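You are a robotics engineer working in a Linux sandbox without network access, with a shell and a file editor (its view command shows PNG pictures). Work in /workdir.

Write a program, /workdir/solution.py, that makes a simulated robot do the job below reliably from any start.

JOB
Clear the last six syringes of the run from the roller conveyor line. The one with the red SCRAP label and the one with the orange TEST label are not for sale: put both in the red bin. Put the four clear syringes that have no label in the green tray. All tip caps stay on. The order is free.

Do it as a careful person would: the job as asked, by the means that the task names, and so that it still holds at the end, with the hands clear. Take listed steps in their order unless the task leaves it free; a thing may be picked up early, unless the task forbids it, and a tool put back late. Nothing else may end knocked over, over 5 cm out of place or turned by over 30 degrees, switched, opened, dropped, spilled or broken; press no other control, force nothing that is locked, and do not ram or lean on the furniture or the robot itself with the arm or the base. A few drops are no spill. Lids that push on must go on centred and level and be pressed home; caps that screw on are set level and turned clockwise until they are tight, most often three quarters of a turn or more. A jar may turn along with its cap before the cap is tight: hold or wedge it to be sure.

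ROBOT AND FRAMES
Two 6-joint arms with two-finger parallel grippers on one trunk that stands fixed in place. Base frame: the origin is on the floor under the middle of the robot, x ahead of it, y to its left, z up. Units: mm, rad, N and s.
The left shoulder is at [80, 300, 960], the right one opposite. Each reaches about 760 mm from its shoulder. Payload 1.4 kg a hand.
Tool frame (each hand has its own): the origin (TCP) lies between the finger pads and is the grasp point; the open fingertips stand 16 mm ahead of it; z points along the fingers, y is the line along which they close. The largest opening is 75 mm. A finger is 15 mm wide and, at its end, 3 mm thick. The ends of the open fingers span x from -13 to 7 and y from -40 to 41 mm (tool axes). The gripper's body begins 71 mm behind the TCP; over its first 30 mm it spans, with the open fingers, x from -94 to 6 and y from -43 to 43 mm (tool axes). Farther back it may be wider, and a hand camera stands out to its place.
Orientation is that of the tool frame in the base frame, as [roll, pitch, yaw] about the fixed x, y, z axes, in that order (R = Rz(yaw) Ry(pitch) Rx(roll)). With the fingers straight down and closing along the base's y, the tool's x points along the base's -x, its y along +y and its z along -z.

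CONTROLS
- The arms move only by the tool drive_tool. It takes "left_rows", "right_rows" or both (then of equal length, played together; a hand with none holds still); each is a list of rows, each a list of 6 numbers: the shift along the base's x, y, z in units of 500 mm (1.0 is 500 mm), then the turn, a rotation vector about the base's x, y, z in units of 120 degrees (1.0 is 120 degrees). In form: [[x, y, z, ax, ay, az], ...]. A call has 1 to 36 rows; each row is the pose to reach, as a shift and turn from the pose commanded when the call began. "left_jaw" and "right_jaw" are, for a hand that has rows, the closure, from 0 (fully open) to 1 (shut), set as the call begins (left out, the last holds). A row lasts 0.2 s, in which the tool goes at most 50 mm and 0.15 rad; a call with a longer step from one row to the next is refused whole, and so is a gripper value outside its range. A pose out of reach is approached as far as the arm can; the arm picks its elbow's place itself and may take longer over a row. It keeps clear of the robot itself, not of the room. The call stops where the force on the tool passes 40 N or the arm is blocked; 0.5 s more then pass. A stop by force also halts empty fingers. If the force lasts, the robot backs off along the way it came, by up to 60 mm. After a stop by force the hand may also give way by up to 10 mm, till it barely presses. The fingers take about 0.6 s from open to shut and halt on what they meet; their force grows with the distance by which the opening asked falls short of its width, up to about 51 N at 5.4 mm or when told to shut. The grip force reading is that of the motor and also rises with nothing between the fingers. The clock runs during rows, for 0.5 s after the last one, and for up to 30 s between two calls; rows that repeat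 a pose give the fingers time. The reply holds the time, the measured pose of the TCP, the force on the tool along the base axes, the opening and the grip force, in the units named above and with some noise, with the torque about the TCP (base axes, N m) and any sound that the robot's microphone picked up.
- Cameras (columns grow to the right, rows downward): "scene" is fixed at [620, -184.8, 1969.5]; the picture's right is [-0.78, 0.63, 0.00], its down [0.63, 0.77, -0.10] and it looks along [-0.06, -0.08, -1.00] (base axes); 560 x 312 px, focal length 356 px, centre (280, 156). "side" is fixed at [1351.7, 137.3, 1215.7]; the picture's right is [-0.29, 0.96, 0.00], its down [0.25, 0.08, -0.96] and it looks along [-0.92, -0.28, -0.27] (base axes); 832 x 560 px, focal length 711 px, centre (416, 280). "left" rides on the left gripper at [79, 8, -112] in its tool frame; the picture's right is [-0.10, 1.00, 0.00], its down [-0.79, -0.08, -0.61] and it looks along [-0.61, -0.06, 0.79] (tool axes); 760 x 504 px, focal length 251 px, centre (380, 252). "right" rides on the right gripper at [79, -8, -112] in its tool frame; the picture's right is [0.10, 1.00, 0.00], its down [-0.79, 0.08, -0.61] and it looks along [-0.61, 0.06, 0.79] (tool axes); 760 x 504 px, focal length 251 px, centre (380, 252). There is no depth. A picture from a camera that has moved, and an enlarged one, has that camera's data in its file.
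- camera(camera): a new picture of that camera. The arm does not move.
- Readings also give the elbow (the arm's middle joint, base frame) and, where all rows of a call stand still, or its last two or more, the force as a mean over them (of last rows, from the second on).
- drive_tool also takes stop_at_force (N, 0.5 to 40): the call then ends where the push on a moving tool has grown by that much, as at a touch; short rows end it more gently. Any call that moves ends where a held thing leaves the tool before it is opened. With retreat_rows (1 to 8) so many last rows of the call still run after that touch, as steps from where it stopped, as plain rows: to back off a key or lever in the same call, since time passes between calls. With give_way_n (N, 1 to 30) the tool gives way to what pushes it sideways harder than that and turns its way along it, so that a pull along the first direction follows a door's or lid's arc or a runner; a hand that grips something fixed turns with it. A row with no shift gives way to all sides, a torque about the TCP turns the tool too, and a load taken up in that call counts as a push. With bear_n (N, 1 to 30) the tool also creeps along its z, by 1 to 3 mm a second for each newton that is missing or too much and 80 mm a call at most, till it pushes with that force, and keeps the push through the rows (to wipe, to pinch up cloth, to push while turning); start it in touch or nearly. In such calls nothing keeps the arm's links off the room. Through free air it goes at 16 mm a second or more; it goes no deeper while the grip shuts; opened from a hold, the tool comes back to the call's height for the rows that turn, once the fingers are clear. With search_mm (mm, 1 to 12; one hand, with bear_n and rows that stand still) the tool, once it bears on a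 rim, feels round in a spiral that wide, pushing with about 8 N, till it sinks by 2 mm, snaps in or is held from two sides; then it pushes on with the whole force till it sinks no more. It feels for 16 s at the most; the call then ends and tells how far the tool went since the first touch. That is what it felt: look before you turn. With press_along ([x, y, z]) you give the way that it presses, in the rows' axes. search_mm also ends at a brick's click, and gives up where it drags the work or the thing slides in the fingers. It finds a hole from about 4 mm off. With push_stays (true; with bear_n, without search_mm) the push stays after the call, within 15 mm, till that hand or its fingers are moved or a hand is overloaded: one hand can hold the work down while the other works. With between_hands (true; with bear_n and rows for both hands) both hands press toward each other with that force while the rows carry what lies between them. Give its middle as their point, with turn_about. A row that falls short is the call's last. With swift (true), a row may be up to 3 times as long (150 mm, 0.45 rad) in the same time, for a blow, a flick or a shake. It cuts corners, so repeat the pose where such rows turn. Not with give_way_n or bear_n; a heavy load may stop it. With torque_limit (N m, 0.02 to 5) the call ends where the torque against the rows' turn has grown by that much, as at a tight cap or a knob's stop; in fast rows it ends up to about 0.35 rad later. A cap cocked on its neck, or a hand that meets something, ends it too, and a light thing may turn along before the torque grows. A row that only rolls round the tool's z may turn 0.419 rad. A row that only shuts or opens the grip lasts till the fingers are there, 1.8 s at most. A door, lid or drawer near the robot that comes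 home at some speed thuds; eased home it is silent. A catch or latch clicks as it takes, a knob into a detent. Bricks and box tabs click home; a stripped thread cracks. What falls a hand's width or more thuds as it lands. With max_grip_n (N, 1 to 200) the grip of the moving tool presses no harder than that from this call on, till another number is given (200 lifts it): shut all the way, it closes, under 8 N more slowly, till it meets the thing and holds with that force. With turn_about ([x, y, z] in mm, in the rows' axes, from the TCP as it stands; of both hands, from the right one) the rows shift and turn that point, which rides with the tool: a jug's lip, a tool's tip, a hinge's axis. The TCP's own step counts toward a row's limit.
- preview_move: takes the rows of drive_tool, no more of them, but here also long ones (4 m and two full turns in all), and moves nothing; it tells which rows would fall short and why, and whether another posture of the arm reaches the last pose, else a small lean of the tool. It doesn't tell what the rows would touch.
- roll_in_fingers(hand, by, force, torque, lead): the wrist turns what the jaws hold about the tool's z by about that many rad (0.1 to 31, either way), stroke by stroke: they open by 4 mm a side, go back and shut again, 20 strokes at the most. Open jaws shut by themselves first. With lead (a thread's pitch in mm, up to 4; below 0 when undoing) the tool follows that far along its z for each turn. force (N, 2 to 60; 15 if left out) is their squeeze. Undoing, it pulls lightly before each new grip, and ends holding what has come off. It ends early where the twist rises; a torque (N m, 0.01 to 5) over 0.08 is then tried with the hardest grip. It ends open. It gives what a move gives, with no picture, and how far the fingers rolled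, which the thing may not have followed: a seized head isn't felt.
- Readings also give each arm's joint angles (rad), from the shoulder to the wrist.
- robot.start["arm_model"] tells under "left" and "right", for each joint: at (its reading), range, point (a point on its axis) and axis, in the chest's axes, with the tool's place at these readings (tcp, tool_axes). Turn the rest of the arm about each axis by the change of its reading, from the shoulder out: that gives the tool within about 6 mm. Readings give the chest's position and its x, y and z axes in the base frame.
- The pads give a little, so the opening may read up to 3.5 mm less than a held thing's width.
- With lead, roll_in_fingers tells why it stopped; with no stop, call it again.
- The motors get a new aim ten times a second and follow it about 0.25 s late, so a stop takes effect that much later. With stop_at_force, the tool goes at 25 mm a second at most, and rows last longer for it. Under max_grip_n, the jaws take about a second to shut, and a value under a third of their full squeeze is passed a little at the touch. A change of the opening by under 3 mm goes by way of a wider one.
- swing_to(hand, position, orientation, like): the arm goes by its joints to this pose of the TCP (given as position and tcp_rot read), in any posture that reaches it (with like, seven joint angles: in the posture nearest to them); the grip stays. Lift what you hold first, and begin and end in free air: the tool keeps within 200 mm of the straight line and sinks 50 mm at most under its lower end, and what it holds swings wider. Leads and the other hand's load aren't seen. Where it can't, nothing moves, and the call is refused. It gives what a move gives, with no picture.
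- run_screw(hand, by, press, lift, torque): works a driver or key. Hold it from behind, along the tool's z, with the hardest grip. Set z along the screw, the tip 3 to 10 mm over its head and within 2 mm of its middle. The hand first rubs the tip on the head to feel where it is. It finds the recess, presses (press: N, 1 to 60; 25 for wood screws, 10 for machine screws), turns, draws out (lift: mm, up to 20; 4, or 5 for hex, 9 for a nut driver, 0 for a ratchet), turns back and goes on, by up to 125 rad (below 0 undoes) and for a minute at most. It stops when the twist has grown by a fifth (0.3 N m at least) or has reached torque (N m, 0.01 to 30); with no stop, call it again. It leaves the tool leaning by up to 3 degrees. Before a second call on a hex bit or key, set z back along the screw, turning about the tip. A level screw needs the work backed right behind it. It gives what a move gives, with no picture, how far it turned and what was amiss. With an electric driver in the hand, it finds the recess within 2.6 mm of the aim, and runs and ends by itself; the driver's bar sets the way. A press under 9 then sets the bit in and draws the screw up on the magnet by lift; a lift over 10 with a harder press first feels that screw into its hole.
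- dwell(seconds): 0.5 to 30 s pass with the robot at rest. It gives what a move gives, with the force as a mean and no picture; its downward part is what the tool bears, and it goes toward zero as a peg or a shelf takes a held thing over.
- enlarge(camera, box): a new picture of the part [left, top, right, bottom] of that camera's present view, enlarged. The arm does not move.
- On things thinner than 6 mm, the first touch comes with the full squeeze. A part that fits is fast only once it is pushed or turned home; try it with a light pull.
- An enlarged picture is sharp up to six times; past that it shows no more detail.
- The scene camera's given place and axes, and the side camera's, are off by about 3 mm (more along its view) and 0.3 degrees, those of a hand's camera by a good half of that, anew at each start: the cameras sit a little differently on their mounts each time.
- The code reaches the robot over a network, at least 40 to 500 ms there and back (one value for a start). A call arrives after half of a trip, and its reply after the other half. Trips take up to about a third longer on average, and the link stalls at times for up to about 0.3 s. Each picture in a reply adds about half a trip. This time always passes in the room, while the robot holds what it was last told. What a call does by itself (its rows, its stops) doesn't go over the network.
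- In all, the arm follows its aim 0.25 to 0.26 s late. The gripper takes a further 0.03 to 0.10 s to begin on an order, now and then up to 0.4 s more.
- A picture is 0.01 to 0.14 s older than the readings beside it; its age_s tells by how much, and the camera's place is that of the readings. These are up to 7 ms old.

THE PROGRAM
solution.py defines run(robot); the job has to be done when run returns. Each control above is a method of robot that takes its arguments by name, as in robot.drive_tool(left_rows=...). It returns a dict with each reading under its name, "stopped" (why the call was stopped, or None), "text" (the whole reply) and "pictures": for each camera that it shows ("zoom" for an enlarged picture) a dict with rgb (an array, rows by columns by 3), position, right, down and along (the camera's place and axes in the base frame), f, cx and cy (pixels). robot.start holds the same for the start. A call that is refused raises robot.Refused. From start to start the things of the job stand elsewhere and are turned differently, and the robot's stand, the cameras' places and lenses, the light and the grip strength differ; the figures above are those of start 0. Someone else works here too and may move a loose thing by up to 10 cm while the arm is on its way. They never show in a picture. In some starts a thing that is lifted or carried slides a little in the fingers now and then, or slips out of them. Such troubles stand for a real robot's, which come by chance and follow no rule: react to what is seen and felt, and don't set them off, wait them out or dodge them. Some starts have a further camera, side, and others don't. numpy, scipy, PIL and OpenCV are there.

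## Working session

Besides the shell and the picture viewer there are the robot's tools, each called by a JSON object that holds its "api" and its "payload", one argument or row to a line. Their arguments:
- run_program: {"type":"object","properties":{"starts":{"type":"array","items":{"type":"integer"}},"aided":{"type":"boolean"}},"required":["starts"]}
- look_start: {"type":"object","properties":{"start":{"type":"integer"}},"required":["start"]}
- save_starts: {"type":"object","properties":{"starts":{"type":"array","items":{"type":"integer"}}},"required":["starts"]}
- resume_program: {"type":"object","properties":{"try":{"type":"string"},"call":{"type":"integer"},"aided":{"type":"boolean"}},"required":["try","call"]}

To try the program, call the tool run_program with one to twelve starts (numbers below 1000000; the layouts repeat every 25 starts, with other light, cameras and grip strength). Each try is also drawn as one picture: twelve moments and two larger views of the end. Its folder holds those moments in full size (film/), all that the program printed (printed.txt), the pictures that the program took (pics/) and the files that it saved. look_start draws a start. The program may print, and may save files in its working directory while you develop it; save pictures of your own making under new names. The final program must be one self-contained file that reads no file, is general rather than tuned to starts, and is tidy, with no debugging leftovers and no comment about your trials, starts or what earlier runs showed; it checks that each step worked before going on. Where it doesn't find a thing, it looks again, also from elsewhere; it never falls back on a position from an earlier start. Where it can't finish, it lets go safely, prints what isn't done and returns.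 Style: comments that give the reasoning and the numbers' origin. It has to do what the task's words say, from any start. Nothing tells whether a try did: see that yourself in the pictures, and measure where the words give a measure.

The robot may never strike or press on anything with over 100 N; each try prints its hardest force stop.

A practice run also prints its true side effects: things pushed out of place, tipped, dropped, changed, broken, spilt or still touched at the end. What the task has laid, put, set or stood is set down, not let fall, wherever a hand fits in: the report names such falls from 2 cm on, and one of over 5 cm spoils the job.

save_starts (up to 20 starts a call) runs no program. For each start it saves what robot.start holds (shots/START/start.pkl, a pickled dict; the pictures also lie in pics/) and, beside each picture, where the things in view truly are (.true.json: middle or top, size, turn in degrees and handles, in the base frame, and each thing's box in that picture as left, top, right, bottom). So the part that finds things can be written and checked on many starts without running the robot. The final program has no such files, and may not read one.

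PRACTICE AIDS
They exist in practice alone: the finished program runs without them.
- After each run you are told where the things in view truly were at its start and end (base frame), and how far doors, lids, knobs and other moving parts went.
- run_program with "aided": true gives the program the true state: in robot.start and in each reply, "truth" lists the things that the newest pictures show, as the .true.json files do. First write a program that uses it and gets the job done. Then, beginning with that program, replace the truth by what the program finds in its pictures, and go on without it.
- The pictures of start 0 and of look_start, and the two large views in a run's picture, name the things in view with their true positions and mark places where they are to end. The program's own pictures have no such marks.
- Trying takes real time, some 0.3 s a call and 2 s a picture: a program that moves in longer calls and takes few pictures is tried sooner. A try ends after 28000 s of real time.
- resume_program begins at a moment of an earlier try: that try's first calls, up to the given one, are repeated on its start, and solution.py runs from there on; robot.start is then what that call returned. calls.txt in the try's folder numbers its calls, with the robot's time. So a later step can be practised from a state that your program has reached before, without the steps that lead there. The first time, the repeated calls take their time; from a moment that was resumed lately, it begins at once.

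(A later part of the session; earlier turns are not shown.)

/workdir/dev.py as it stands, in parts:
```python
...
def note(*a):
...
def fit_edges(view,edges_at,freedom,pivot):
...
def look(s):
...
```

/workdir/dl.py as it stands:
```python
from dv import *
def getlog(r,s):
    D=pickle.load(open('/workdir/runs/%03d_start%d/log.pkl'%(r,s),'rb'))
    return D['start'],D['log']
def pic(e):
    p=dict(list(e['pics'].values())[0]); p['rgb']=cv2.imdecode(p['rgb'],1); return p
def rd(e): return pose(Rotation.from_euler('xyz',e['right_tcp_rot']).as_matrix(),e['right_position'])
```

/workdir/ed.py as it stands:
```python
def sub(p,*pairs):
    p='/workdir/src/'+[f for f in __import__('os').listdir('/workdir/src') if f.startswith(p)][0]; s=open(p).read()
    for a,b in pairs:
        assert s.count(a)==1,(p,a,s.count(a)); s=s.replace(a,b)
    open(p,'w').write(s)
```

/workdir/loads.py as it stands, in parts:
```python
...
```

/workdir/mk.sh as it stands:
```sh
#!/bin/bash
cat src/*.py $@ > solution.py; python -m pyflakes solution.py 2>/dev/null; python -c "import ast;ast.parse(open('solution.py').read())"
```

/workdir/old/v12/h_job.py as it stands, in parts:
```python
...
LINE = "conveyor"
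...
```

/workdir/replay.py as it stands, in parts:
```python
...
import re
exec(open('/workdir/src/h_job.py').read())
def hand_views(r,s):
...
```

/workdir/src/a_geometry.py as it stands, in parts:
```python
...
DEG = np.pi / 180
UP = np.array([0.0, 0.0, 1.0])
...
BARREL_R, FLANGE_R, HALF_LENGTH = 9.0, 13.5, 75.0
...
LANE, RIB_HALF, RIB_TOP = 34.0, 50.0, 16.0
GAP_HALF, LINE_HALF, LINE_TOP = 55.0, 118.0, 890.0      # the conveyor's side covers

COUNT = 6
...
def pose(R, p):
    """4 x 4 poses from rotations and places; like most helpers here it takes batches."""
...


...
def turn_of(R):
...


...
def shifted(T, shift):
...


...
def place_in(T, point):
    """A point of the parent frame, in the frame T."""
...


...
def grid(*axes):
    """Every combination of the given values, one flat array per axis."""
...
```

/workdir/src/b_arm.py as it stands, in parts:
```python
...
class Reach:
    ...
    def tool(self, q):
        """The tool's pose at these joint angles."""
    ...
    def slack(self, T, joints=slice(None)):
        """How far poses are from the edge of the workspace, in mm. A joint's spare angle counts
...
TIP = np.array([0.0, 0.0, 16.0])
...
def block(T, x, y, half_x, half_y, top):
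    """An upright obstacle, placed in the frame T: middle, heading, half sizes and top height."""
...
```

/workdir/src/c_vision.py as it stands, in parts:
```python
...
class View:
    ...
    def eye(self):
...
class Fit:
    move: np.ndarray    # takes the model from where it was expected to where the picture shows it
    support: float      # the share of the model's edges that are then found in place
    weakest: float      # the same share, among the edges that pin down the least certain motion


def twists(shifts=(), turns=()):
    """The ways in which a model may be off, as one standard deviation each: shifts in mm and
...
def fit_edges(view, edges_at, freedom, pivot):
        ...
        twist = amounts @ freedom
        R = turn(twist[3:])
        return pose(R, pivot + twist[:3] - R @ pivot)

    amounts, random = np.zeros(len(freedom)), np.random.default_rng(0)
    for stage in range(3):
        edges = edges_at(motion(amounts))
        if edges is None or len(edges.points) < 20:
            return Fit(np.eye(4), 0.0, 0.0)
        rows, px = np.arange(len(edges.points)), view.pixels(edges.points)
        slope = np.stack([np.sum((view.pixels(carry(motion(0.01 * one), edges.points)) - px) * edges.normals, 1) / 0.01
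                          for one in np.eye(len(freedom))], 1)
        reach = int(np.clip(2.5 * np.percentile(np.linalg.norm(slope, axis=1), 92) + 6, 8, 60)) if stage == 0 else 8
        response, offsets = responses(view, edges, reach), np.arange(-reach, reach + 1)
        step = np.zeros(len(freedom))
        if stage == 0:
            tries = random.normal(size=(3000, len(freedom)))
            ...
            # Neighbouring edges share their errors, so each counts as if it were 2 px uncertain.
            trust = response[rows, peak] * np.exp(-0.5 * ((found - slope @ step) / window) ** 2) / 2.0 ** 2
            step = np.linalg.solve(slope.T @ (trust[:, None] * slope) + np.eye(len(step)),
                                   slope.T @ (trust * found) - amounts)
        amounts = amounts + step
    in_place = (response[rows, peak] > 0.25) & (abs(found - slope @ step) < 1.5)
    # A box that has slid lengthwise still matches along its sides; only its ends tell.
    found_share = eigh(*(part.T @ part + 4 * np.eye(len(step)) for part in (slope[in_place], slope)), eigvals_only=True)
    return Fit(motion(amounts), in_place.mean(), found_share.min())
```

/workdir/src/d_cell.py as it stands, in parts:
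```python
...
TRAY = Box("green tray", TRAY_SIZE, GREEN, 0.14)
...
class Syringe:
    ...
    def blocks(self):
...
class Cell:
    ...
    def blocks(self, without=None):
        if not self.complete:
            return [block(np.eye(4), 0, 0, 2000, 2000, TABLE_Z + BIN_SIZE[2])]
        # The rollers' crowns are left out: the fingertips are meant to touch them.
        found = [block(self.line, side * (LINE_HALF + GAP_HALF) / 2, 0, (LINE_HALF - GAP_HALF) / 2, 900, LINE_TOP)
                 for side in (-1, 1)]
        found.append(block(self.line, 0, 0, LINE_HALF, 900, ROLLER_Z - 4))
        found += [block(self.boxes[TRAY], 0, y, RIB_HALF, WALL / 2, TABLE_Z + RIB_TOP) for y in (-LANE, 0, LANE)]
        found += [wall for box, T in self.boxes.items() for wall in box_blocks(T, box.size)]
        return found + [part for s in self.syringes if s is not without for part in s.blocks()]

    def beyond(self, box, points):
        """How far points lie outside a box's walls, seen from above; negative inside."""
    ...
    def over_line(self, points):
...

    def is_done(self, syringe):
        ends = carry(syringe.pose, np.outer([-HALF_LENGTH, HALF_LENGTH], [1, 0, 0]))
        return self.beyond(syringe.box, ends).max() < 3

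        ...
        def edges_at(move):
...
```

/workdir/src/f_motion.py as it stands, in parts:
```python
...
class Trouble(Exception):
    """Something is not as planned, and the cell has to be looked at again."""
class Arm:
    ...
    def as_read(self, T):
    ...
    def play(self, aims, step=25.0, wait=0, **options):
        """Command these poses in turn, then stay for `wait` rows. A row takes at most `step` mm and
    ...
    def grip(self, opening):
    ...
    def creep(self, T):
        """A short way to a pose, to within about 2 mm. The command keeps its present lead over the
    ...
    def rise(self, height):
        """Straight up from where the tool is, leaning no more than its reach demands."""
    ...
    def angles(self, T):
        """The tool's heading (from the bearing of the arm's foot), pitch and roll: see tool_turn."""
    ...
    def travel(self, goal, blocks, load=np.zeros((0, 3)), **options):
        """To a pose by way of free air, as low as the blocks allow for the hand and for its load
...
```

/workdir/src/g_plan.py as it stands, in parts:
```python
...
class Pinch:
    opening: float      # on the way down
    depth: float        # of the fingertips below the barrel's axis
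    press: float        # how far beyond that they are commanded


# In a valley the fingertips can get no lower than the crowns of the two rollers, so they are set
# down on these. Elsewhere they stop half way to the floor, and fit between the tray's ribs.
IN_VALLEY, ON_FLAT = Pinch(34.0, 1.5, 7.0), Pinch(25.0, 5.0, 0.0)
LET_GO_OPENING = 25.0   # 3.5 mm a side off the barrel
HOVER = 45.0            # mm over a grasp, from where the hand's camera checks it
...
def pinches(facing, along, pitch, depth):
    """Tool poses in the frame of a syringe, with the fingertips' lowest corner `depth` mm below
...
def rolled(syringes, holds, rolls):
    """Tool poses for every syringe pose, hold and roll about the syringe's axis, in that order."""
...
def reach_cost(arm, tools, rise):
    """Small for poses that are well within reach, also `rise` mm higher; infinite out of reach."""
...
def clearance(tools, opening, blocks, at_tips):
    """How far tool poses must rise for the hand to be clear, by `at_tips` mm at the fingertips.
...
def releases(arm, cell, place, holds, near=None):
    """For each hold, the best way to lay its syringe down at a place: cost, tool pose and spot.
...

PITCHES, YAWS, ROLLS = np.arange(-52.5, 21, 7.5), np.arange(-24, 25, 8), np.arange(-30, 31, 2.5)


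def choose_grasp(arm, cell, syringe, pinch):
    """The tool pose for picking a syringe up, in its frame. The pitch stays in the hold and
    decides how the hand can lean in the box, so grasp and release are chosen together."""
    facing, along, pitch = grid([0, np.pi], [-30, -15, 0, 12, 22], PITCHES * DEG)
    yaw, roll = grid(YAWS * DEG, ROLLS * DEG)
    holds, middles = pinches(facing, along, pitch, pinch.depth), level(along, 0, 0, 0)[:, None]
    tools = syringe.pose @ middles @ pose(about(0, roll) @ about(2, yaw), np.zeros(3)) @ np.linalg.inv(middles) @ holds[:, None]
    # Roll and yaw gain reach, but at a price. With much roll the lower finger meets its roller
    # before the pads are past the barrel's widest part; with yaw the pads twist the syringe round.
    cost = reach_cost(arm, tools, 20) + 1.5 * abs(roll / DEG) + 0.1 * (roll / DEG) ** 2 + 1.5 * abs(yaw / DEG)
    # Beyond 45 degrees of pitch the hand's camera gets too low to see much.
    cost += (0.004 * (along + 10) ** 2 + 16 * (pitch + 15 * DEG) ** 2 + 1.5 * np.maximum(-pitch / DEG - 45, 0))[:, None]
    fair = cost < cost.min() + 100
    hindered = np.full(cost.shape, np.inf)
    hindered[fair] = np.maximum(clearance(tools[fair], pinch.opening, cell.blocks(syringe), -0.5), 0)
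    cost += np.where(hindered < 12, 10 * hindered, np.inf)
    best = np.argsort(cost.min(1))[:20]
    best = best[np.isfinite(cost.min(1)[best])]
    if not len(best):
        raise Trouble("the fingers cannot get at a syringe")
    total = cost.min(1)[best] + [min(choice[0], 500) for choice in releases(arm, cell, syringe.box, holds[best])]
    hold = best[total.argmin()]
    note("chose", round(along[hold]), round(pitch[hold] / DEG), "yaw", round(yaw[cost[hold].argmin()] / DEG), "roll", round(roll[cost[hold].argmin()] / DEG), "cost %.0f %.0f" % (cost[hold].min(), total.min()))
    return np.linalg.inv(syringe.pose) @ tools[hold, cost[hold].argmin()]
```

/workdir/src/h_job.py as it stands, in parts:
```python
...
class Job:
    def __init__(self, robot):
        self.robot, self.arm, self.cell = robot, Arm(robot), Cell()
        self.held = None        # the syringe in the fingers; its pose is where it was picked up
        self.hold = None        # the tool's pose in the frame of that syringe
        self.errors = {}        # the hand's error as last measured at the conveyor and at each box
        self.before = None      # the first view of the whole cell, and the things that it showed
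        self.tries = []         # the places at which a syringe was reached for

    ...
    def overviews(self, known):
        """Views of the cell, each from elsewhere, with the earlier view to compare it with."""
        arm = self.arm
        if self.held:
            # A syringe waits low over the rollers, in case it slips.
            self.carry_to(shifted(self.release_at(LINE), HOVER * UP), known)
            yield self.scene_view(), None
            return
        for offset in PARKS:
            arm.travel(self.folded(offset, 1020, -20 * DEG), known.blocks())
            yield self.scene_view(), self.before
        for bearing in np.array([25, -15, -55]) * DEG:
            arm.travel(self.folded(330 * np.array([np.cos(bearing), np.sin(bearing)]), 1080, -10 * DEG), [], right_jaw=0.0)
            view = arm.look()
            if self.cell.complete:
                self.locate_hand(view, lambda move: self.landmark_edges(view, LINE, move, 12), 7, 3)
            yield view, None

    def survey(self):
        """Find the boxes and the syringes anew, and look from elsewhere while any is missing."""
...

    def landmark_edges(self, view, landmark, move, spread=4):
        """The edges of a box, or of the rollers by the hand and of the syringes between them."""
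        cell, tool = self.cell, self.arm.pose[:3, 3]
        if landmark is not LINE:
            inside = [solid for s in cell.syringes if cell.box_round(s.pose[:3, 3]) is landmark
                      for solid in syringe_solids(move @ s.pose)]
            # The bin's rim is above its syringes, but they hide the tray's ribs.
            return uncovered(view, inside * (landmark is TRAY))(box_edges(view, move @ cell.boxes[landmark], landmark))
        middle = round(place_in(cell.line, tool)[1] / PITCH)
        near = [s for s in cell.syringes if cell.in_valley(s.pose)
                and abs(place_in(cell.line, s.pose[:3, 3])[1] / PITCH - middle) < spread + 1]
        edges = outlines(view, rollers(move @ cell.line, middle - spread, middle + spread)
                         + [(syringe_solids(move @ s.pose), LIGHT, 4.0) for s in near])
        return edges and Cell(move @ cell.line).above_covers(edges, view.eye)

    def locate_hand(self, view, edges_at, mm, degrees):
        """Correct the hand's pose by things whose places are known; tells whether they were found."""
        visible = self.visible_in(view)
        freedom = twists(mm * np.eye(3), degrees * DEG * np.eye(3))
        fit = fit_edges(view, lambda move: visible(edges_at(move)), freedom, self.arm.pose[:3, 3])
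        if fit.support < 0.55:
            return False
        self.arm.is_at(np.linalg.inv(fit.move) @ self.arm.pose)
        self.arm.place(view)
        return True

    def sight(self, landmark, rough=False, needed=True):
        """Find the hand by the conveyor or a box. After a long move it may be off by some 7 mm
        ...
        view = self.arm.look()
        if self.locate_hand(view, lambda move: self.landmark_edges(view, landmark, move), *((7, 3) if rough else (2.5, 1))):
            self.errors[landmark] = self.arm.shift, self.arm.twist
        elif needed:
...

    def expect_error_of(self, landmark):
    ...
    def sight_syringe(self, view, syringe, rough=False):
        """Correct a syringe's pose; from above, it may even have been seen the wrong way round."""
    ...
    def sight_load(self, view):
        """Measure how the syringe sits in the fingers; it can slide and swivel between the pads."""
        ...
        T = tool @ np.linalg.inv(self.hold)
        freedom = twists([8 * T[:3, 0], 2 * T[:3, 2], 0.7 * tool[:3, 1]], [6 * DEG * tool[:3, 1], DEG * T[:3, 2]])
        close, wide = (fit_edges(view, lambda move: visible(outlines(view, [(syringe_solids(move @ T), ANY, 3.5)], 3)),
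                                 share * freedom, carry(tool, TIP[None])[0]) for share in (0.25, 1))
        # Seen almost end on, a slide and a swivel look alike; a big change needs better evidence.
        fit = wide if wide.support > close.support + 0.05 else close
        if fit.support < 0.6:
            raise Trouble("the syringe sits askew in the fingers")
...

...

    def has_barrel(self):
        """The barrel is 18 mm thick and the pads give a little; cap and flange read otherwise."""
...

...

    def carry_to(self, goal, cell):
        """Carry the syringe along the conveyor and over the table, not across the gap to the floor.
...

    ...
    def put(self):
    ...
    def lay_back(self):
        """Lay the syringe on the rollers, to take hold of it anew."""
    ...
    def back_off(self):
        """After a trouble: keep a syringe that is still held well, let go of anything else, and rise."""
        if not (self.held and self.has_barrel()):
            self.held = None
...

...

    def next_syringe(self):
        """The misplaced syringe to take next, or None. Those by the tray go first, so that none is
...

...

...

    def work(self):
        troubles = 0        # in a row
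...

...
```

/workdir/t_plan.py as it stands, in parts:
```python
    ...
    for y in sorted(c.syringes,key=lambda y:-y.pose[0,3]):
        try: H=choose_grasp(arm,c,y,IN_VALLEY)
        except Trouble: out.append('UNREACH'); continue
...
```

View /workdir/view/a.png

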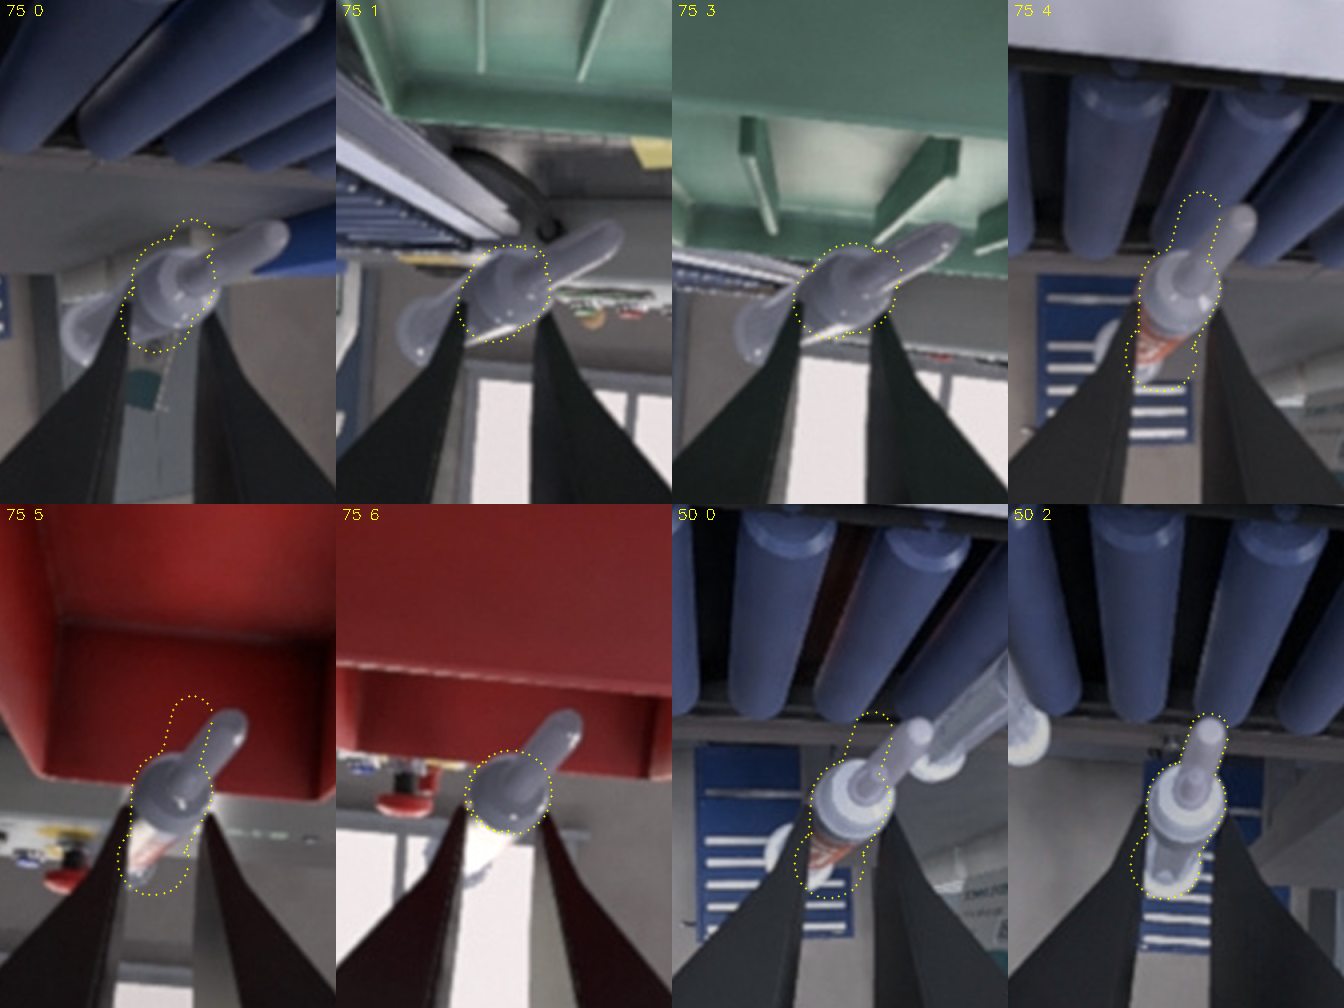

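```bash
cd /workdir; cat > /tmp/e.py <<'EOF'
import sys; sys.path.insert(0,'/workdir')
from ed import sub
s=open('/workdir/src/g_plan.py').read()
s=s[:s.index('PITCHES, YAWS')]+'''def choose_grasp(arm, cell, syringe, pinch):
    """The tool pose for picking a syringe up, in its frame, or None. The pitch stays in the hold
    and decides how the hand can lean in the box, so grasp and release are chosen together.
    Beyond 45 degrees of pitch the hand's camera would come down to the conveyor's cover."""
    facing, along, pitch = grid([0, np.pi], pinch.places, np.arange(-45, 21, 7.5) * DEG)
    holds, rolls = pinches(facing, along, pitch, pinch.depth), np.arange(-pinch.roll, pinch.roll + 1, 2.5) * DEG
    tools = rolled(syringe.pose[None], holds, rolls)[0]
    cost = reach_cost(arm, tools, 20) + 2.5 * abs(rolls) / DEG
    cost += (0.004 * (along + 10) ** 2 + 16 * (pitch + 15 * DEG) ** 2)[:, None]
    able = np.isfinite(cost)
    hindered = np.maximum(clearance(tools[able], pinch.opening, cell.blocks(syringe), -0.5), 0)
    cost[able] += np.where(hindered < 12, 10 * hindered, np.inf)
    best = np.argsort(cost.min(1))[:20]
    best = best[np.isfinite(cost.min(1)[best])]
    if not len(best):
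        return None
    choices = releases(arm, cell, LINE if pinch is BY_CAP else syringe.box, holds[best])
    hold = best[np.argmin(cost.min(1)[best] + [min(choice[0], 500) for choice in choices])]
    note("chose", round(along[hold]), round(pitch[hold] / DEG), "yaw", 0, "roll", round(rolls[cost[hold].argmin()] / DEG), "cost %.0f" % cost[hold].min())
    return np.linalg.inv(syringe.pose) @ tools[hold, cost[hold].argmin()]
'''
open('/workdir/src/g_plan.py','w').write(s)
sub('g',('''    opening: float      # on the way down
''','''    places: tuple       # where along the syringe, from its middle
    thickness: float    # of what is pinched there
    opening: float      # on the way down
'''),
('''    press: float        # how far beyond that they are commanded
''','''    press: float        # how far beyond that they are commanded
    roll: float         # the most degrees by which the hand may lean sideways to gain reach
'''),
('''# In a valley the fingertips can get no lower than the crowns of the two rollers, so they are set
# down on these. Elsewhere they stop half way to the floor, and fit between the tray's ribs.
IN_VALLEY, ON_FLAT = Pinch(34.0, 1.5, 7.0), Pinch(25.0, 5.0, 0.0)
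''','''BARREL_PLACES = (-30, -15, 0, 12, 22)
# In a valley the fingertips can get no lower than the crowns of the two rollers, so they are set
# down on these. With more roll, the lower one would stop short of the barrel's widest part.
IN_VALLEY = Pinch(BARREL_PLACES, 2 * BARREL_R, 34.0, 1.5, 7.0, 12.5)
# Elsewhere they stop half way to the floor, and fit between the tray's ribs.
ON_FLAT = Pinch(BARREL_PLACES, 2 * BARREL_R, 25.0, 5.0, 0.0, 25.0)
# The cap juts out over the rail, so a leaning hand can get round it. It then bears only the
# syringe's own weight, on a short way to a valley where the barrel can be reached.
BY_CAP = Pinch((52, 58), 7.5, 18.0, 3.0, 6.0, 30.0)
'''))
sub('a',("GAP_HALF, LINE_HALF, LINE_TOP = 55.0, 118.0, 890.0      # the conveyor's side covers\n",
"GAP_HALF, RAIL_TOP = 55.0, 885.0    # the rails on both sides of the rollers\nRAIL_HALF, LINE_HALF, LINE_TOP = 78.0, 118.0, 890.0     # the covers outside these\n"))
sub('d',('''        found = [block(self.line, side * (LINE_HALF + GAP_HALF) / 2, 0, (LINE_HALF - GAP_HALF) / 2, 900, LINE_TOP)
                 for side in (-1, 1)]
''','''        found = [block(self.line, side * (LINE_HALF + inner) / 2, 0, (LINE_HALF - inner) / 2, 900, top)
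                 for side in (-1, 1) for inner, top in ((GAP_HALF, RAIL_TOP), (RAIL_HALF, LINE_TOP))]
'''))
sub('c',('''    weakest: float  ''','''    matches: int        # their number
    weakest: float  '''),("return Fit(np.eye(4), 0.0, 0.0)","return Fit(np.eye(4), 0.0, 0, 0.0)"),
("in_place.mean(), found_share.min())","in_place.mean(), in_place.sum(), found_share.min())"))
s=open('/workdir/src/h_job.py').read()
a=s.index('    def has_barrel'); b=s.index('    def carry_to')
s=s[:a]+'''    def is_gripping(self):
        """The pads give a little, so the opening reads up to 3.5 mm less than what they hold."""
        return -4 < self.arm.width - self.pinch.thickness < 1.5

    def check_grip(self):
        if not self.is_gripping():
            raise Trouble("the syringe is not between the fingers")

    def pick(self, syringe, pinch):
        arm, cell = self.arm, self.cell
        landmark, in_valley = cell.landmark_by(syringe), cell.in_valley(syringe.pose)

        def over(height):
            return shifted(syringe.pose @ grasp, height * UP)

        for _ in range(3):
            grasp, planned = choose_grasp(arm, cell, syringe, pinch), syringe.pose
            if grasp is None:
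                raise Trouble("the fingers cannot get at a syringe")
            arm.travel(over(HOVER), cell.blocks(), right_jaw=1 - pinch.opening / 75)
            self.sight_syringe(self.sight(landmark, rough=True, needed=in_valley), syringe, rough=True)
            if planned[:3, 0] @ syringe.pose[:3, 0] > 0.95 and arm.reach.slack(arm.as_read(over(10))) > 3:
                break
        note("grasp", (arm.angles(over(0)) / DEG).round(), grasp[0, 3].round(), arm.reach.slack(arm.as_read(over(0))).round())
        arm.play([arm.as_read(over(28))])
        # The fingertips pass the syringe with 3 to 8 mm to spare, so they must be within 3 mm.
        for height in (20, 16, 13):
            arm.creep(over(height))
            self.sight_syringe(self.sight(landmark, needed=in_valley), syringe)
            if abs(place_in(over(height), arm.pose[:3, 3])[1]) < 3:
                break
        arm.creep(over(9))
        arm.creep(over(-pinch.press))
        note("pressed", (arm.pose[:3, 3] - over(0)[:3, 3]).round(1))
        self.pinch = pinch
        arm.grip(0)
        note("shut", arm.width, (arm.pose[:3, 3] - over(0)[:3, 3]).round(1))
        self.check_grip()
        # The pads centre the syringe between them, but touch too little of it to turn it.
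        local = np.linalg.inv(arm.pose) @ syringe.pose
        pinched = local[:3, 3] + local[:3, 0] * place_in(local, TIP)[0]
        self.held, self.hold = syringe, np.linalg.inv(shifted(local, [0, -pinched[1], 0]))
        cell.syringes.remove(syringe)
        arm.rise(HOVER)
        self.sight_load(arm.look())

'''+s[b:]
a=s.index('    def next_syringe'); b=s.index('    def work')
s=s[:a]+'''    def next_pick(self):
        """The misplaced syringe to take next and its pinch, or None. Those by the tray go first, so
        that none is carried over another. What was missed twice waits; so does a fetch by the
        cap, which needs free valleys."""
        cell, options = self.cell, []
        for syringe in (s for s in cell.syringes if not cell.is_done(s)):
            place = syringe.pose[:3, 3]
            for pinch in (IN_VALLEY, BY_CAP) if cell.in_valley(syringe.pose) else (ON_FLAT,):
                tried = sum(np.linalg.norm(place - old) < 15 and how is pinch for old, how in self.tries)
                if tried < 4:
                    options.append(((tried // 2, pinch is BY_CAP, cell.beyond(TRAY, place)), syringe, pinch))
        for _, syringe, pinch in sorted(options, key=lambda option: option[0]):
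            self.expect_error_of(cell.landmark_by(syringe))
            if choose_grasp(self.arm, cell, syringe, pinch) is not None:
                self.tries.append((syringe.pose[:3, 3], pinch))
                return syringe, pinch
        return None

    def step(self):
        """Look at the cell and move one syringe; tells whether there was any to move."""
        self.survey()
        if not self.held:
            chosen = self.next_pick()
            if chosen is None:
                return False
            note("---", chosen[0].pose[:3, 3].round(), chosen[0].labelled, chosen[1].thickness)
            self.pick(*chosen)
        if self.pinch is BY_CAP:
            self.lay_back()
        else:
            self.put()
        return True

'''+s[b:]
open('/workdir/src/h_job.py','w').write(s)
sub('h',("self.held and self.has_barrel()","self.held and self.is_gripping()"),
("        self.errors = {} ","        self.pinch = IN_VALLEY  # how it is held\n        self.errors = {} "),
("# the places at which a syringe was reached for","# the places at which a syringe was reached for, and how"),
('''        freedom = twists([8 * T[:3, 0], 2 * T[:3, 2], 0.7 * tool[:3, 1]], [6 * DEG * tool[:3, 1], DEG * T[:3, 2]])
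''','''        freedom = twists([8 * T[:3, 0], 2 * T[:3, 2], 0.7 * tool[:3, 1]], [6 * DEG * tool[:3, 1], 4 * DEG * T[:3, 2]])
'''),
("        fit = wide if wide.support > close.support + 0.05 else close\n",
"        fit = wide if wide.support > close.support + 0.05 and wide.matches > close.matches else close\n        note('load', '%.2f/%d %.2f/%d' % (close.support, close.matches, wide.support, wide.matches), place_in(T, (fit.move @ T)[:3, 3]).round(1), (turn_of(fit.move[:3, :3]) @ T[:3, :3] / DEG).round(1))\n"),
('''    def locate_hand(self, view, edges_at, mm, degrees):
        """Correct the hand's pose by things whose places are known; tells whether they were found."""
''','''    def locate_hand(self, view, landmark, mm, degrees, spread=4):
        """Correct the hand's pose by a thing whose place is known; tells whether it was found."""
'''),
('''        fit = fit_edges(view, lambda move: visible(edges_at(move)), freedom, self.arm.pose[:3, 3])
        if fit.support < 0.55:
''','''        fit = fit_edges(view, lambda move: visible(self.landmark_edges(view, landmark, move, spread)),
                        freedom, self.arm.pose[:3, 3])
        if fit.support < 0.55 or (landmark is not LINE and fit.weakest < 0.15):
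'''),
("def landmark_edges(self, view, landmark, move, spread=4)","def landmark_edges(self, view, landmark, move, spread)"),
("self.locate_hand(view, lambda move: self.landmark_edges(view, LINE, move, 12), 7, 3)","self.locate_hand(view, LINE, 7, 3, spread=12)"),
("self.locate_hand(view, lambda move: self.landmark_edges(view, landmark, move), *","self.locate_hand(view, landmark, *"))
sub('d',('''    def is_done(self''','''    def landmark_by(self, syringe):
        place = syringe.pose[:3, 3]
        return LINE if self.over_line(place) else min(self.boxes, key=lambda box: self.beyond(box, place))

    def is_done(self'''))
EOF
python /tmp/e.py
cat > x_cap.py <<'EOF'
_next=Job.next_pick; DONE=[0]
def next_pick(s):
    DONE[0]+=1
    if DONE[0]>3: return None
    far=max(s.cell.syringes,key=lambda y:y.pose[0,3]*s.cell.over_line(y.pose[:3,3]))
    s.expect_error_of(LINE)
    return far,BY_CAP
Job.next_pick=next_pick
EOF
./mk.sh dev.py x_cap.py; sed -i 's/try: H=choose_grasp(arm,c,y,IN_VALLEY)/H=choose_grasp(arm,c,y,IN_VALLEY)/; s/except Trouble: out.append(.UNREACH.); continue/if H is None: H=choose_grasp(arm,c,y,BY_CAP); out.append("CAP %s s%.0f"%(N[-1][1:],arm.reach.slack(y.pose@H))); continue/' t_plan.py; python t_plan.py 0 13 23
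```

```text
 0 CAP (52, -45, 'yaw', 0, 'roll', -22, 'cost 97') s12|B p-45 y 0 r-12 a 22 s15>r  0 d 4 s59|T p-45 y 0 r  0 a 22 s24>r -0 d 8 s28|T p-45 y 0 r  0 a 22 s66>r 18 d13 s32|T p-45 y 0 r  0 a 22 s99>r -6 d11 s28|B p-45 y 0 r  0 a  0 s99>r 18 d14 s51 1s
13 CAP (52, -45, 'yaw', 0, 'roll', -22, 'cost 96') s13|B p-45 y 0 r-12 a 22 s15>r 18 d32 s48|T p-45 y 0 r  0 a 22 s24>r  0 d 8 s40|T p-45 y 0 r  0 a  0 s50>r  0 d11 s36|T p-45 y 0 r  0 a 12 s95>r 12 d12 s36|B p-30 y 0 r  0 a-15 s40>r-36 d23 s53 1s
23 T p-45 y 0 r -7 a  0 s23>r-18 d14 s72|B p-45 y 0 r  0 a-15 s52>r 36 d25 s33|T p-22 y 0 r  0 a  0 s61>r-24 d14 s39|T p-22 y 0 r  0 a-15 s96>r-36 d15 s52|T p  0 y 0 r  0 a-15 s54>r 36 d17 s31|B p -7 y 0 r  0 a-15 s84>r-36 d33 s40 2s
```

{"api": "run_program", "payload": {
  "starts": [50,63,75]
}}

```text
start 50: the program ran to its end; ended at 356 s after 274 calls; force stops 0; side effects: test syringe/cap is still touched; picture: runs/014_start50/film.png
truly, at the start (base frame, mm): syringe middle [770.0, -316.0, 890.0], turned 45.0 degrees; syringe tray middle [683.0, -89.0, 872.0], turned 115.0 degrees; syringe middle [680.0, -405.0, 890.0], turned 45.0 degrees; syringe middle [634.0, -450.0, 890.0], turned 45.0 degrees; syringe middle [589.0, -495.0, 890.0], turned 45.0 degrees; test syringe middle [722.0, -357.0, 890.0], turned -135.0 degrees; reject bin middle [573.0, 42.0, 897.0], turned 135.0 degrees; scrap syringe middle [542.0, -537.0, 890.0], turned -135.0 degrees; sponge middle [530.0, 219.0, 876.0]; tip cap middle [543.0, -448.0, 891.0], turned 45.0 degrees; tip cap middle [495.0, -490.0, 890.0], turned -135.0 degrees; tip cap middle [587.0, -403.0, 891.0], turned 45.0 degrees; tip cap middle [633.0, -359.0, 891.0], turned 45.0 degrees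; tip cap middle [675.0, -311.0, 890.0], turned -135.0 degrees; roller chain middle [641.0, -434.0, 879.0], slid to -0.0 (shut -4.0, open 36.0); syringe plunger middle [604.0, -510.0, 890.0], slid to 0.0 (shut 0.0, open 66.0)
truly, at the end (base frame, mm): syringe middle [429.0, -649.0, 890.0], turned 46.0 degrees; syringe tray middle [683.0, -89.0, 872.0], turned 115.0 degrees; syringe middle [680.0, -405.0, 890.0], turned 45.0 degrees; syringe middle [634.0, -450.0, 890.0], turned 45.0 degrees; syringe middle [589.0, -495.0, 890.0], turned 45.0 degrees; test syringe middle [442.0, -662.0, 910.0], turned -132.0 degrees; reject bin middle [573.0, 42.0, 897.0], turned 135.0 degrees; scrap syringe middle [542.0, -537.0, 890.0], turned -135.0 degrees; tip cap middle [396.0, -615.0, 906.0], turned -132.0 degrees; tip cap middle [383.0, -602.0, 890.0], turned 46.0 degrees; syringe plunger middle [444.0, -664.0, 890.0], slid to 0.0 (shut 0.0, open 66.0); syringe plunger middle [457.0, -677.0, 912.0], slid to -0.0 (shut 0.0, open 66.0); sponge middle [530.0, 219.0, 876.0]; tip cap middle [495.0, -490.0, 890.0], turned -135.0 degrees; syringe plunger middle [557.0, -552.0, 890.0], slid to 0.0 (shut 0.0, open 66.0); tip cap middle [543.0, -448.0, 890.0], turned 45.0 degrees
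truly, parts that move: roller chain slides from -4 (shut) to 36 (open) mm: -0 at the start, -0 to -0 on the way, -0 at the end; syringe plunger slides from 0 (shut) to 66 (open) mm: 0 at the start, 0 to 0 on the way, 0 at the end; conveyor emergency stop slides from 0 (shut) to 8 (open) mm: 0 at the start, 0 to 0 on the way, 0 at the end; kitchen scale tare button slides from 0 (shut) to 2 (open) mm: -0 at the start, -0 to -0 on the way, -0 at the end
Looking again, since the syringe sits askew in the fingers.
Looking again, since the syringe sits askew in the fingers.
Looking again, since something is in the way of the syringe.
Looking again, since something is in the way of the syringe.
Looking again, since something is in the way of the syringe.
Looking again, since something is in the way of the syringe.
Looking again, since something is in the way of the syringe.
Looking again, since something is in the way of the syringe.
Looking again, since something is in the way of the syringe.
Looking again, since something is in the way of the syringe.
Looking again, since something is in the way of the syringe.
Looking again, since something is in the way of the syringe.
Looking again, since something is in the way of the syringe.
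Looking again, since something is in the way of the syringe.
Looking again, since something is in the way of the syringe.
Looking again, since something is in the way of the syringe.
Looking again, since something is in the way of the syringe.
Looking again, since something is in the way of the syringe.
Looking again, since something is in the way of the syringe.
Looking again, since something is in the way of the syringe.
Looking again, since something is in the way of the syringe.
Looking again, since something is in the way of the syringe.
Looking again, since something is in the way of the syringe.
Looking again, since something is in the way of the syringe.
Looking again, since something is in the way of the syringe.
Looking again, since something is in the way of the syringe.
Looking again, since something is in the way of the syringe.
Looking again, since something is in the way of the syringe.
Looking again, since something is in the way of the syringe.
NOT DONE: 0 of 4 syringes seen in the green tray.
NOT DONE: 0 of 2 syringes seen in the red bin.

start 63: the program ran to its end; ended at 310 s after 265 calls; force stops 0; side effects: test syringe/cap is still touched; picture: runs/014_start63/film.png
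truly, at the start (base frame, mm): syringe middle [770.0, -316.0, 890.0], turned 45.0 degrees; syringe tray middle [659.0, -92.0, 870.0], turned 135.0 degrees; syringe middle [680.0, -405.0, 890.0], turned 45.0 degrees; syringe middle [634.0, -450.0, 890.0], turned 45.0 degrees; syringe middle [589.0, -495.0, 890.0], turned 45.0 degrees; test syringe middle [722.0, -357.0, 890.0], turned -135.0 degrees; reject bin middle [497.0, 47.0, 897.0], turned -145.0 degrees; scrap syringe middle [542.0, -537.0, 890.0], turned -135.0 degrees; sponge middle [530.0, 219.0, 876.0]; tip cap middle [543.0, -448.0, 891.0], turned 45.0 degrees; tip cap middle [495.0, -490.0, 890.0], turned -135.0 degrees; tip cap middle [587.0, -403.0, 891.0], turned 45.0 degrees; tip cap middle [633.0, -359.0, 891.0], turned 45.0 degrees; roller chain middle [641.0, -434.0, 879.0], slid to -0.0 (shut -4.0, open 36.0); tip cap middle [675.0, -311.0, 890.0], turned -135.0 degrees; syringe plunger middle [604.0, -510.0, 890.0], slid to 0.0 (shut 0.0, open 66.0)
truly, at the end (base frame, mm): syringe middle [407.0, -671.0, 890.0], turned 45.0 degrees; syringe tray middle [659.0, -92.0, 870.0], turned 135.0 degrees; syringe middle [679.0, -405.0, 890.0], turned 45.0 degrees; syringe middle [634.0, -450.0, 890.0], turned 45.0 degrees; syringe middle [589.0, -495.0, 890.0], turned 45.0 degrees; test syringe middle [418.0, -684.0, 910.0], turned -134.0 degrees; reject bin middle [497.0, 47.0, 897.0], turned -145.0 degrees; scrap syringe middle [542.0, -537.0, 890.0], turned -135.0 degrees; tip cap middle [372.0, -637.0, 907.0], turned -134.0 degrees; tip cap middle [360.0, -624.0, 890.0], turned 45.0 degrees; syringe plunger middle [421.0, -686.0, 890.0], slid to 0.0 (shut 0.0, open 66.0); syringe plunger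 middle [433.0, -699.0, 911.0], slid to -0.0 (shut 0.0, open 66.0); sponge middle [530.0, 219.0, 876.0]; tip cap middle [495.0, -490.0, 890.0], turned -135.0 degrees; syringe plunger middle [557.0, -552.0, 890.0], slid to 0.0 (shut 0.0, open 66.0); tip cap middle [543.0, -448.0, 890.0], turned 45.0 degrees
truly, parts that move: roller chain slides from -4 (shut) to 36 (open) mm: -0 at the start, -0 to -0 on the way, -0 at the end; syringe plunger slides from 0 (shut) to 66 (open) mm: 0 at the start, 0 to 0 on the way, 0 at the end; kitchen scale tare button slides from 0 (shut) to 2 (open) mm: -0 at the start, -0 to -0 on the way, -0 at the end
Looking again, since the syringe sits askew in the fingers.
Looking again, since the syringe sits askew in the fingers.
Looking again, since something is in the way of the syringe.
Looking again, since something is in the way of the syringe.
Looking again, since something is in the way of the syringe.
Looking again, since something is in the way of the syringe.
Looking again, since something is in the way of the syringe.
Looking again, since something is in the way of the syringe.
Looking again, since something is in the way of the syringe.
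Looking again, since something is in the way of the syringe.
Looking again, since something is in the way of the syringe.
Looking again, since something is in the way of the syringe.
Looking again, since something is in the way of the syringe.
Looking again, since something is in the way of the syringe.
Looking again, since something is in the way of the syringe.
Looking again, since something is in the way of the syringe.
Looking again, since something is in the way of the syringe.
Looking again, since something is in the way of the syringe.
Looking again, since something is in the way of the syringe.
Looking again, since something is in the way of the syringe.
Looking again, since something is in the way of the syringe.
Looking again, since something is in the way of the syringe.
Looking again, since something is in the way of the syringe.
Looking again, since something is in the way of the syringe.
Looking again, since something is in the way of the syringe.
Looking again, since something is in the way of the syringe.
Looking again, since something is in the way of the syringe.
Looking again, since something is in the way of the syringe.
Looking again, since something is in the way of the syringe.
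NOT DONE: 0 of 4 syringes seen in the green tray.
NOT DONE: 0 of 2 syringes seen in the red bin.

start 75: the program ran to its end; ended at 303 s after 268 calls; force stops 0; side effects: syringe is still touched; test syringe/cap is still touched; picture: runs/014_start75/film.png
truly, at the start (base frame, mm): syringe middle [770.0, -316.0, 890.0], turned 45.0 degrees; syringe tray middle [683.0, -89.0, 872.0], turned 115.0 degrees; syringe middle [680.0, -405.0, 890.0], turned 45.0 degrees; syringe middle [634.0, -450.0, 890.0], turned 45.0 degrees; syringe middle [589.0, -495.0, 890.0], turned 45.0 degrees; test syringe middle [722.0, -357.0, 890.0], turned -135.0 degrees; reject bin middle [573.0, 42.0, 897.0], turned 135.0 degrees; scrap syringe middle [542.0, -537.0, 890.0], turned -135.0 degrees; sponge middle [530.0, 219.0, 876.0]; tip cap middle [543.0, -448.0, 891.0], turned 45.0 degrees; tip cap middle [495.0, -490.0, 890.0], turned -135.0 degrees; tip cap middle [587.0, -403.0, 891.0], turned 45.0 degrees; tip cap middle [633.0, -359.0, 891.0], turned 45.0 degrees; tip cap middle [675.0, -311.0, 890.0], turned -135.0 degrees; roller chain middle [641.0, -434.0, 879.0], slid to -0.0 (shut -4.0, open 36.0); syringe plunger middle [604.0, -510.0, 890.0], slid to 0.0 (shut 0.0, open 66.0)
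truly, at the end (base frame, mm): syringe middle [407.0, -671.0, 890.0], turned 45.0 degrees; syringe tray middle [683.0, -89.0, 872.0], turned 115.0 degrees; syringe middle [679.0, -405.0, 890.0], turned 45.0 degrees; syringe middle [634.0, -450.0, 890.0], turned 45.0 degrees; syringe middle [589.0, -495.0, 890.0], turned 45.0 degrees; test syringe middle [420.0, -682.0, 911.0], turned -133.0 degrees; reject bin middle [573.0, 42.0, 897.0], turned 135.0 degrees; scrap syringe middle [542.0, -537.0, 890.0], turned -135.0 degrees; tip cap middle [373.0, -636.0, 907.0], turned -134.0 degrees; tip cap middle [360.0, -625.0, 890.0], turned 45.0 degrees; syringe plunger middle [422.0, -686.0, 890.0], slid to 0.0 (shut 0.0, open 66.0); syringe plunger middle [435.0, -697.0, 912.0], slid to -0.0 (shut 0.0, open 66.0); sponge middle [530.0, 219.0, 876.0]; tip cap middle [495.0, -490.0, 890.0], turned -135.0 degrees; syringe plunger middle [557.0, -552.0, 890.0], slid to 0.0 (shut 0.0, open 66.0); tip cap middle [543.0, -448.0, 890.0], turned 45.0 degrees
truly, parts that move: roller chain slides from -4 (shut) to 36 (open) mm: -0 at the start, -0 to -0 on the way, -0 at the end; syringe plunger slides from 0 (shut) to 66 (open) mm: 0 at the start, 0 to 0 on the way, 0 at the end
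Looking again, since the syringe sits askew in the fingers.
Looking again, since the syringe sits askew in the fingers.
Looking again, since something is in the way of the syringe.
Looking again, since something is in the way of the syringe.
Looking again, since something is in the way of the syringe.
Looking again, since something is in the way of the syringe.
Looking again, since something is in the way of the syringe.
Looking again, since something is in the way of the syringe.
Looking again, since something is in the way of the syringe.
Looking again, since something is in the way of the syringe.
Looking again, since something is in the way of the syringe.
Looking again, since something is in the way of the syringe.
Looking again, since something is in the way of the syringe.
Looking again, since something is in the way of the syringe.
Looking again, since something is in the way of the syringe.
Looking again, since something is in the way of the syringe.
Looking again, since something is in the way of the syringe.
Looking again, since something is in the way of the syringe.
Looking again, since something is in the way of the syringe.
Looking again, since something is in the way of the syringe.
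Looking again, since something is in the way of the syringe.
Looking again, since something is in the way of the syringe.
Looking again, since something is in the way of the syringe.
Looking again, since something is in the way of the syringe.
Looking again, since something is in the way of the syringe.
Looking again, since something is in the way of the syringe.
Looking again, since something is in the way of the syringe.
Looking again, since something is in the way of the syringe.
Looking again, since something is in the way of the syringe.
NOT DONE: 0 of 4 syringes seen in the green tray.
NOT DONE: 0 of 2 syringes seen in the red bin.
```

```bash
cd /workdir; for s in 50 63 75; do echo == $s; grep -e chose -e pressed -e shut -e TROUBLE -e '---' -e release -e opened -e grasp -e load -e survey runs/014_start$s/notes.txt | head -26 | cut -c1-80 | awk '{printf "%s | ", $0} /TROUBLE|opened/ {print ""}' | sed 's/  */ /g'; echo; done; python loads.py 14:50:0,1,2 14:63:0,1,2 14:75:0,2 > /dev/null
```

```text
== 50
 3.1 survey 6 [(681.0, -90.0, 25), (570.0, 41.0, 45)] | 3.1 --- [ 762. -312. 890.] False 7.5 | 3.1 chose 52 -45 yaw 0 roll -22 cost 94 | 14.8 grasp [-47. -45. -22.] 59.0 20.0 | 25.3 pressed [1.1 0.3 0.3] | 27.7 shut 7.9 [ 0.8 0.6 -1.8] | 30.0 load 0.00/0 0.00/0 [0. 0. 0.] [0. 0. 0.] | 30.0 TROUBLE the syringe sits askew in the fingers | 
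 32.0 release 7 [ 0. -0. 4.5] [ -1. -45. 1.] 151.0 | 38.8 survey 0 [(681.0, -90.0, 25), (570.0, 41.0, 45)] | 38.8 release 7 [ 0. -0. 4.5] [ -1. -45. 1.] 151.0 | 52.8 opened 24.6 | 
 59.5 survey 6 [(681.0, -90.0, 25), (570.0, 41.0, 45)] | 59.5 --- [ 714. -353. 890.] True 7.5 | 59.5 chose 52 -45 yaw 0 roll -5 cost 42 | 69.6 grasp [-44. -45. -5.] 59.0 20.0 | 78.9 pressed [0.9 0.3 0.9] | 81.1 shut 6.6 [ 1.1 -0.4 3.9] | 83.7 load 0.00/0 0.00/0 [0. 0. 0.] [0. 0. 0.] | 83.7 TROUBLE the syringe sits askew in the fingers | 
 85.4 release 3 [0. 0. 2.] [ 7. -45. -6.] 153.0 | 92.2 survey 0 [(681.0, -90.0, 25), (570.0, 41.0, 45)] | 92.2 release 3 [0. 0. 2.] [ -1. -45. -6.] 149.0 | 103.6 TROUBLE something is in the way of the syringe | 
105.8 release 3 [0. 0. 2.] [ -1. -45. -6.] 153.0 | 106.9 survey 0 [(681.0, -90.0, 25), (570.0, 41.0, 45)] | 
== 63
 3.1 survey 6 [(665.0, -90.0, 45), (503.0, 48.0, 125)] | 3.1 --- [ 769. -307. 890.] False 7.5 | 3.1 chose 52 -45 yaw 0 roll -25 cost 106 | 13.0 grasp [-48. -45. -25.] 59.0 21.0 | 18.8 pressed [ 0.7 0.4 -1.5] | 20.9 shut 6.9 [ 1.3 0.7 -1.1] | 22.9 load 0.00/0 0.00/0 [0. 0. 0.] [0. 0. 0.] | 22.9 TROUBLE the syringe sits askew in the fingers | 
 25.1 release 6 [0. 0. 4.2] [ 2. -46. -2.] 149.0 | 31.9 survey 0 [(665.0, -90.0, 45), (503.0, 48.0, 125)] | 31.9 release 6 [0. 0. 4.2] [ 2. -46. -2.] 149.0 | 43.4 opened 25.0 | 
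 50.0 survey 6 [(665.0, -90.0, 45), (503.0, 48.0, 125)] | 50.0 --- [ 722. -349. 890.] True 7.5 | 50.0 chose 52 -45 yaw 0 roll -7 cost 49 | 58.7 grasp [-44. -45. -8.] 59.0 21.0 | 64.8 pressed [ 0.1 -1.5 -3.3] | 66.9 shut 6.8 [ 0.4 -1. -2.8] | 69.2 load 0.00/0 0.00/0 [0. 0. 0.] [0. 0. 0.] | 69.2 TROUBLE the syringe sits askew in the fingers | 
 70.8 release 7 [-0. 0. 5.3] [ -7. -45. -2.] 153.0 | 76.9 survey 0 [(665.0, -90.0, 45), (503.0, 48.0, 125)] | 76.9 release 7 [-0. 0. 5.3] [ 1. -45. -2.] 151.0 | 86.9 TROUBLE something is in the way of the syringe | 
 89.2 release 7 [-0. 0. 5.3] [ 1. -45. -2.] 155.0 | 90.3 survey 0 [(665.0, -90.0, 45), (503.0, 48.0, 125)] | 
== 75
 3.1 survey 6 [(687.0, -80.0, 25), (576.0, 51.0, 45)] | 3.1 --- [ 767. -302. 890.] False 7.5 | 3.1 chose 52 -45 yaw 0 roll -25 cost 104 | 12.8 grasp [-48. -45. -25.] 59.0 27.0 | 18.0 pressed [ 1.8 0. -1.7] | 20.0 shut 8.0 [ 2.9 -0.5 -3.5] | 21.8 load 0.00/0 0.00/0 [0. 0. 0.] [0. 0. 0.] | 21.8 TROUBLE the syringe sits askew in the fingers | 
 24.3 release 6 [0. 0. 4.6] [ 1. -45. -2.] 150.0 | 31.3 survey 0 [(687.0, -80.0, 25), (576.0, 51.0, 45)] | 31.3 release 6 [0. 0. 4.6] [ 1. -45. -2.] 150.0 | 42.3 opened 24.7 | 
 48.8 survey 6 [(687.0, -80.0, 25), (576.0, 51.0, 45)] | 48.8 --- [ 718. -343. 890.] True 7.5 | 48.8 chose 52 -45 yaw 0 roll -5 cost 42 | 57.2 grasp [-45. -45. -5.] 59.0 20.0 | 63.2 pressed [ 1.5 0. -2.6] | 65.2 shut 7.3 [ 1.5 0.5 -2.9] | 67.8 load 0.00/0 0.00/0 [0. 0. 0.] [0. 0. 0.] | 67.8 TROUBLE the syringe sits askew in the fingers | 
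 69.5 release 6 [0. 0. 5.3] [ -7. -45. 0.] 150.0 | 75.5 survey 0 [(687.0, -80.0, 25), (576.0, 51.0, 45)] | 75.5 release 6 [0. 0. 5.3] [ 1. -45. 0.] 148.0 | 84.7 TROUBLE something is in the way of the syringe | 
 86.9 release 6 [0. 0. 5.3] [ 1. -45. 0.] 152.0 | 87.9 survey 0 [(687.0, -80.0, 25), (576.0, 51.0, 45)] | 
```

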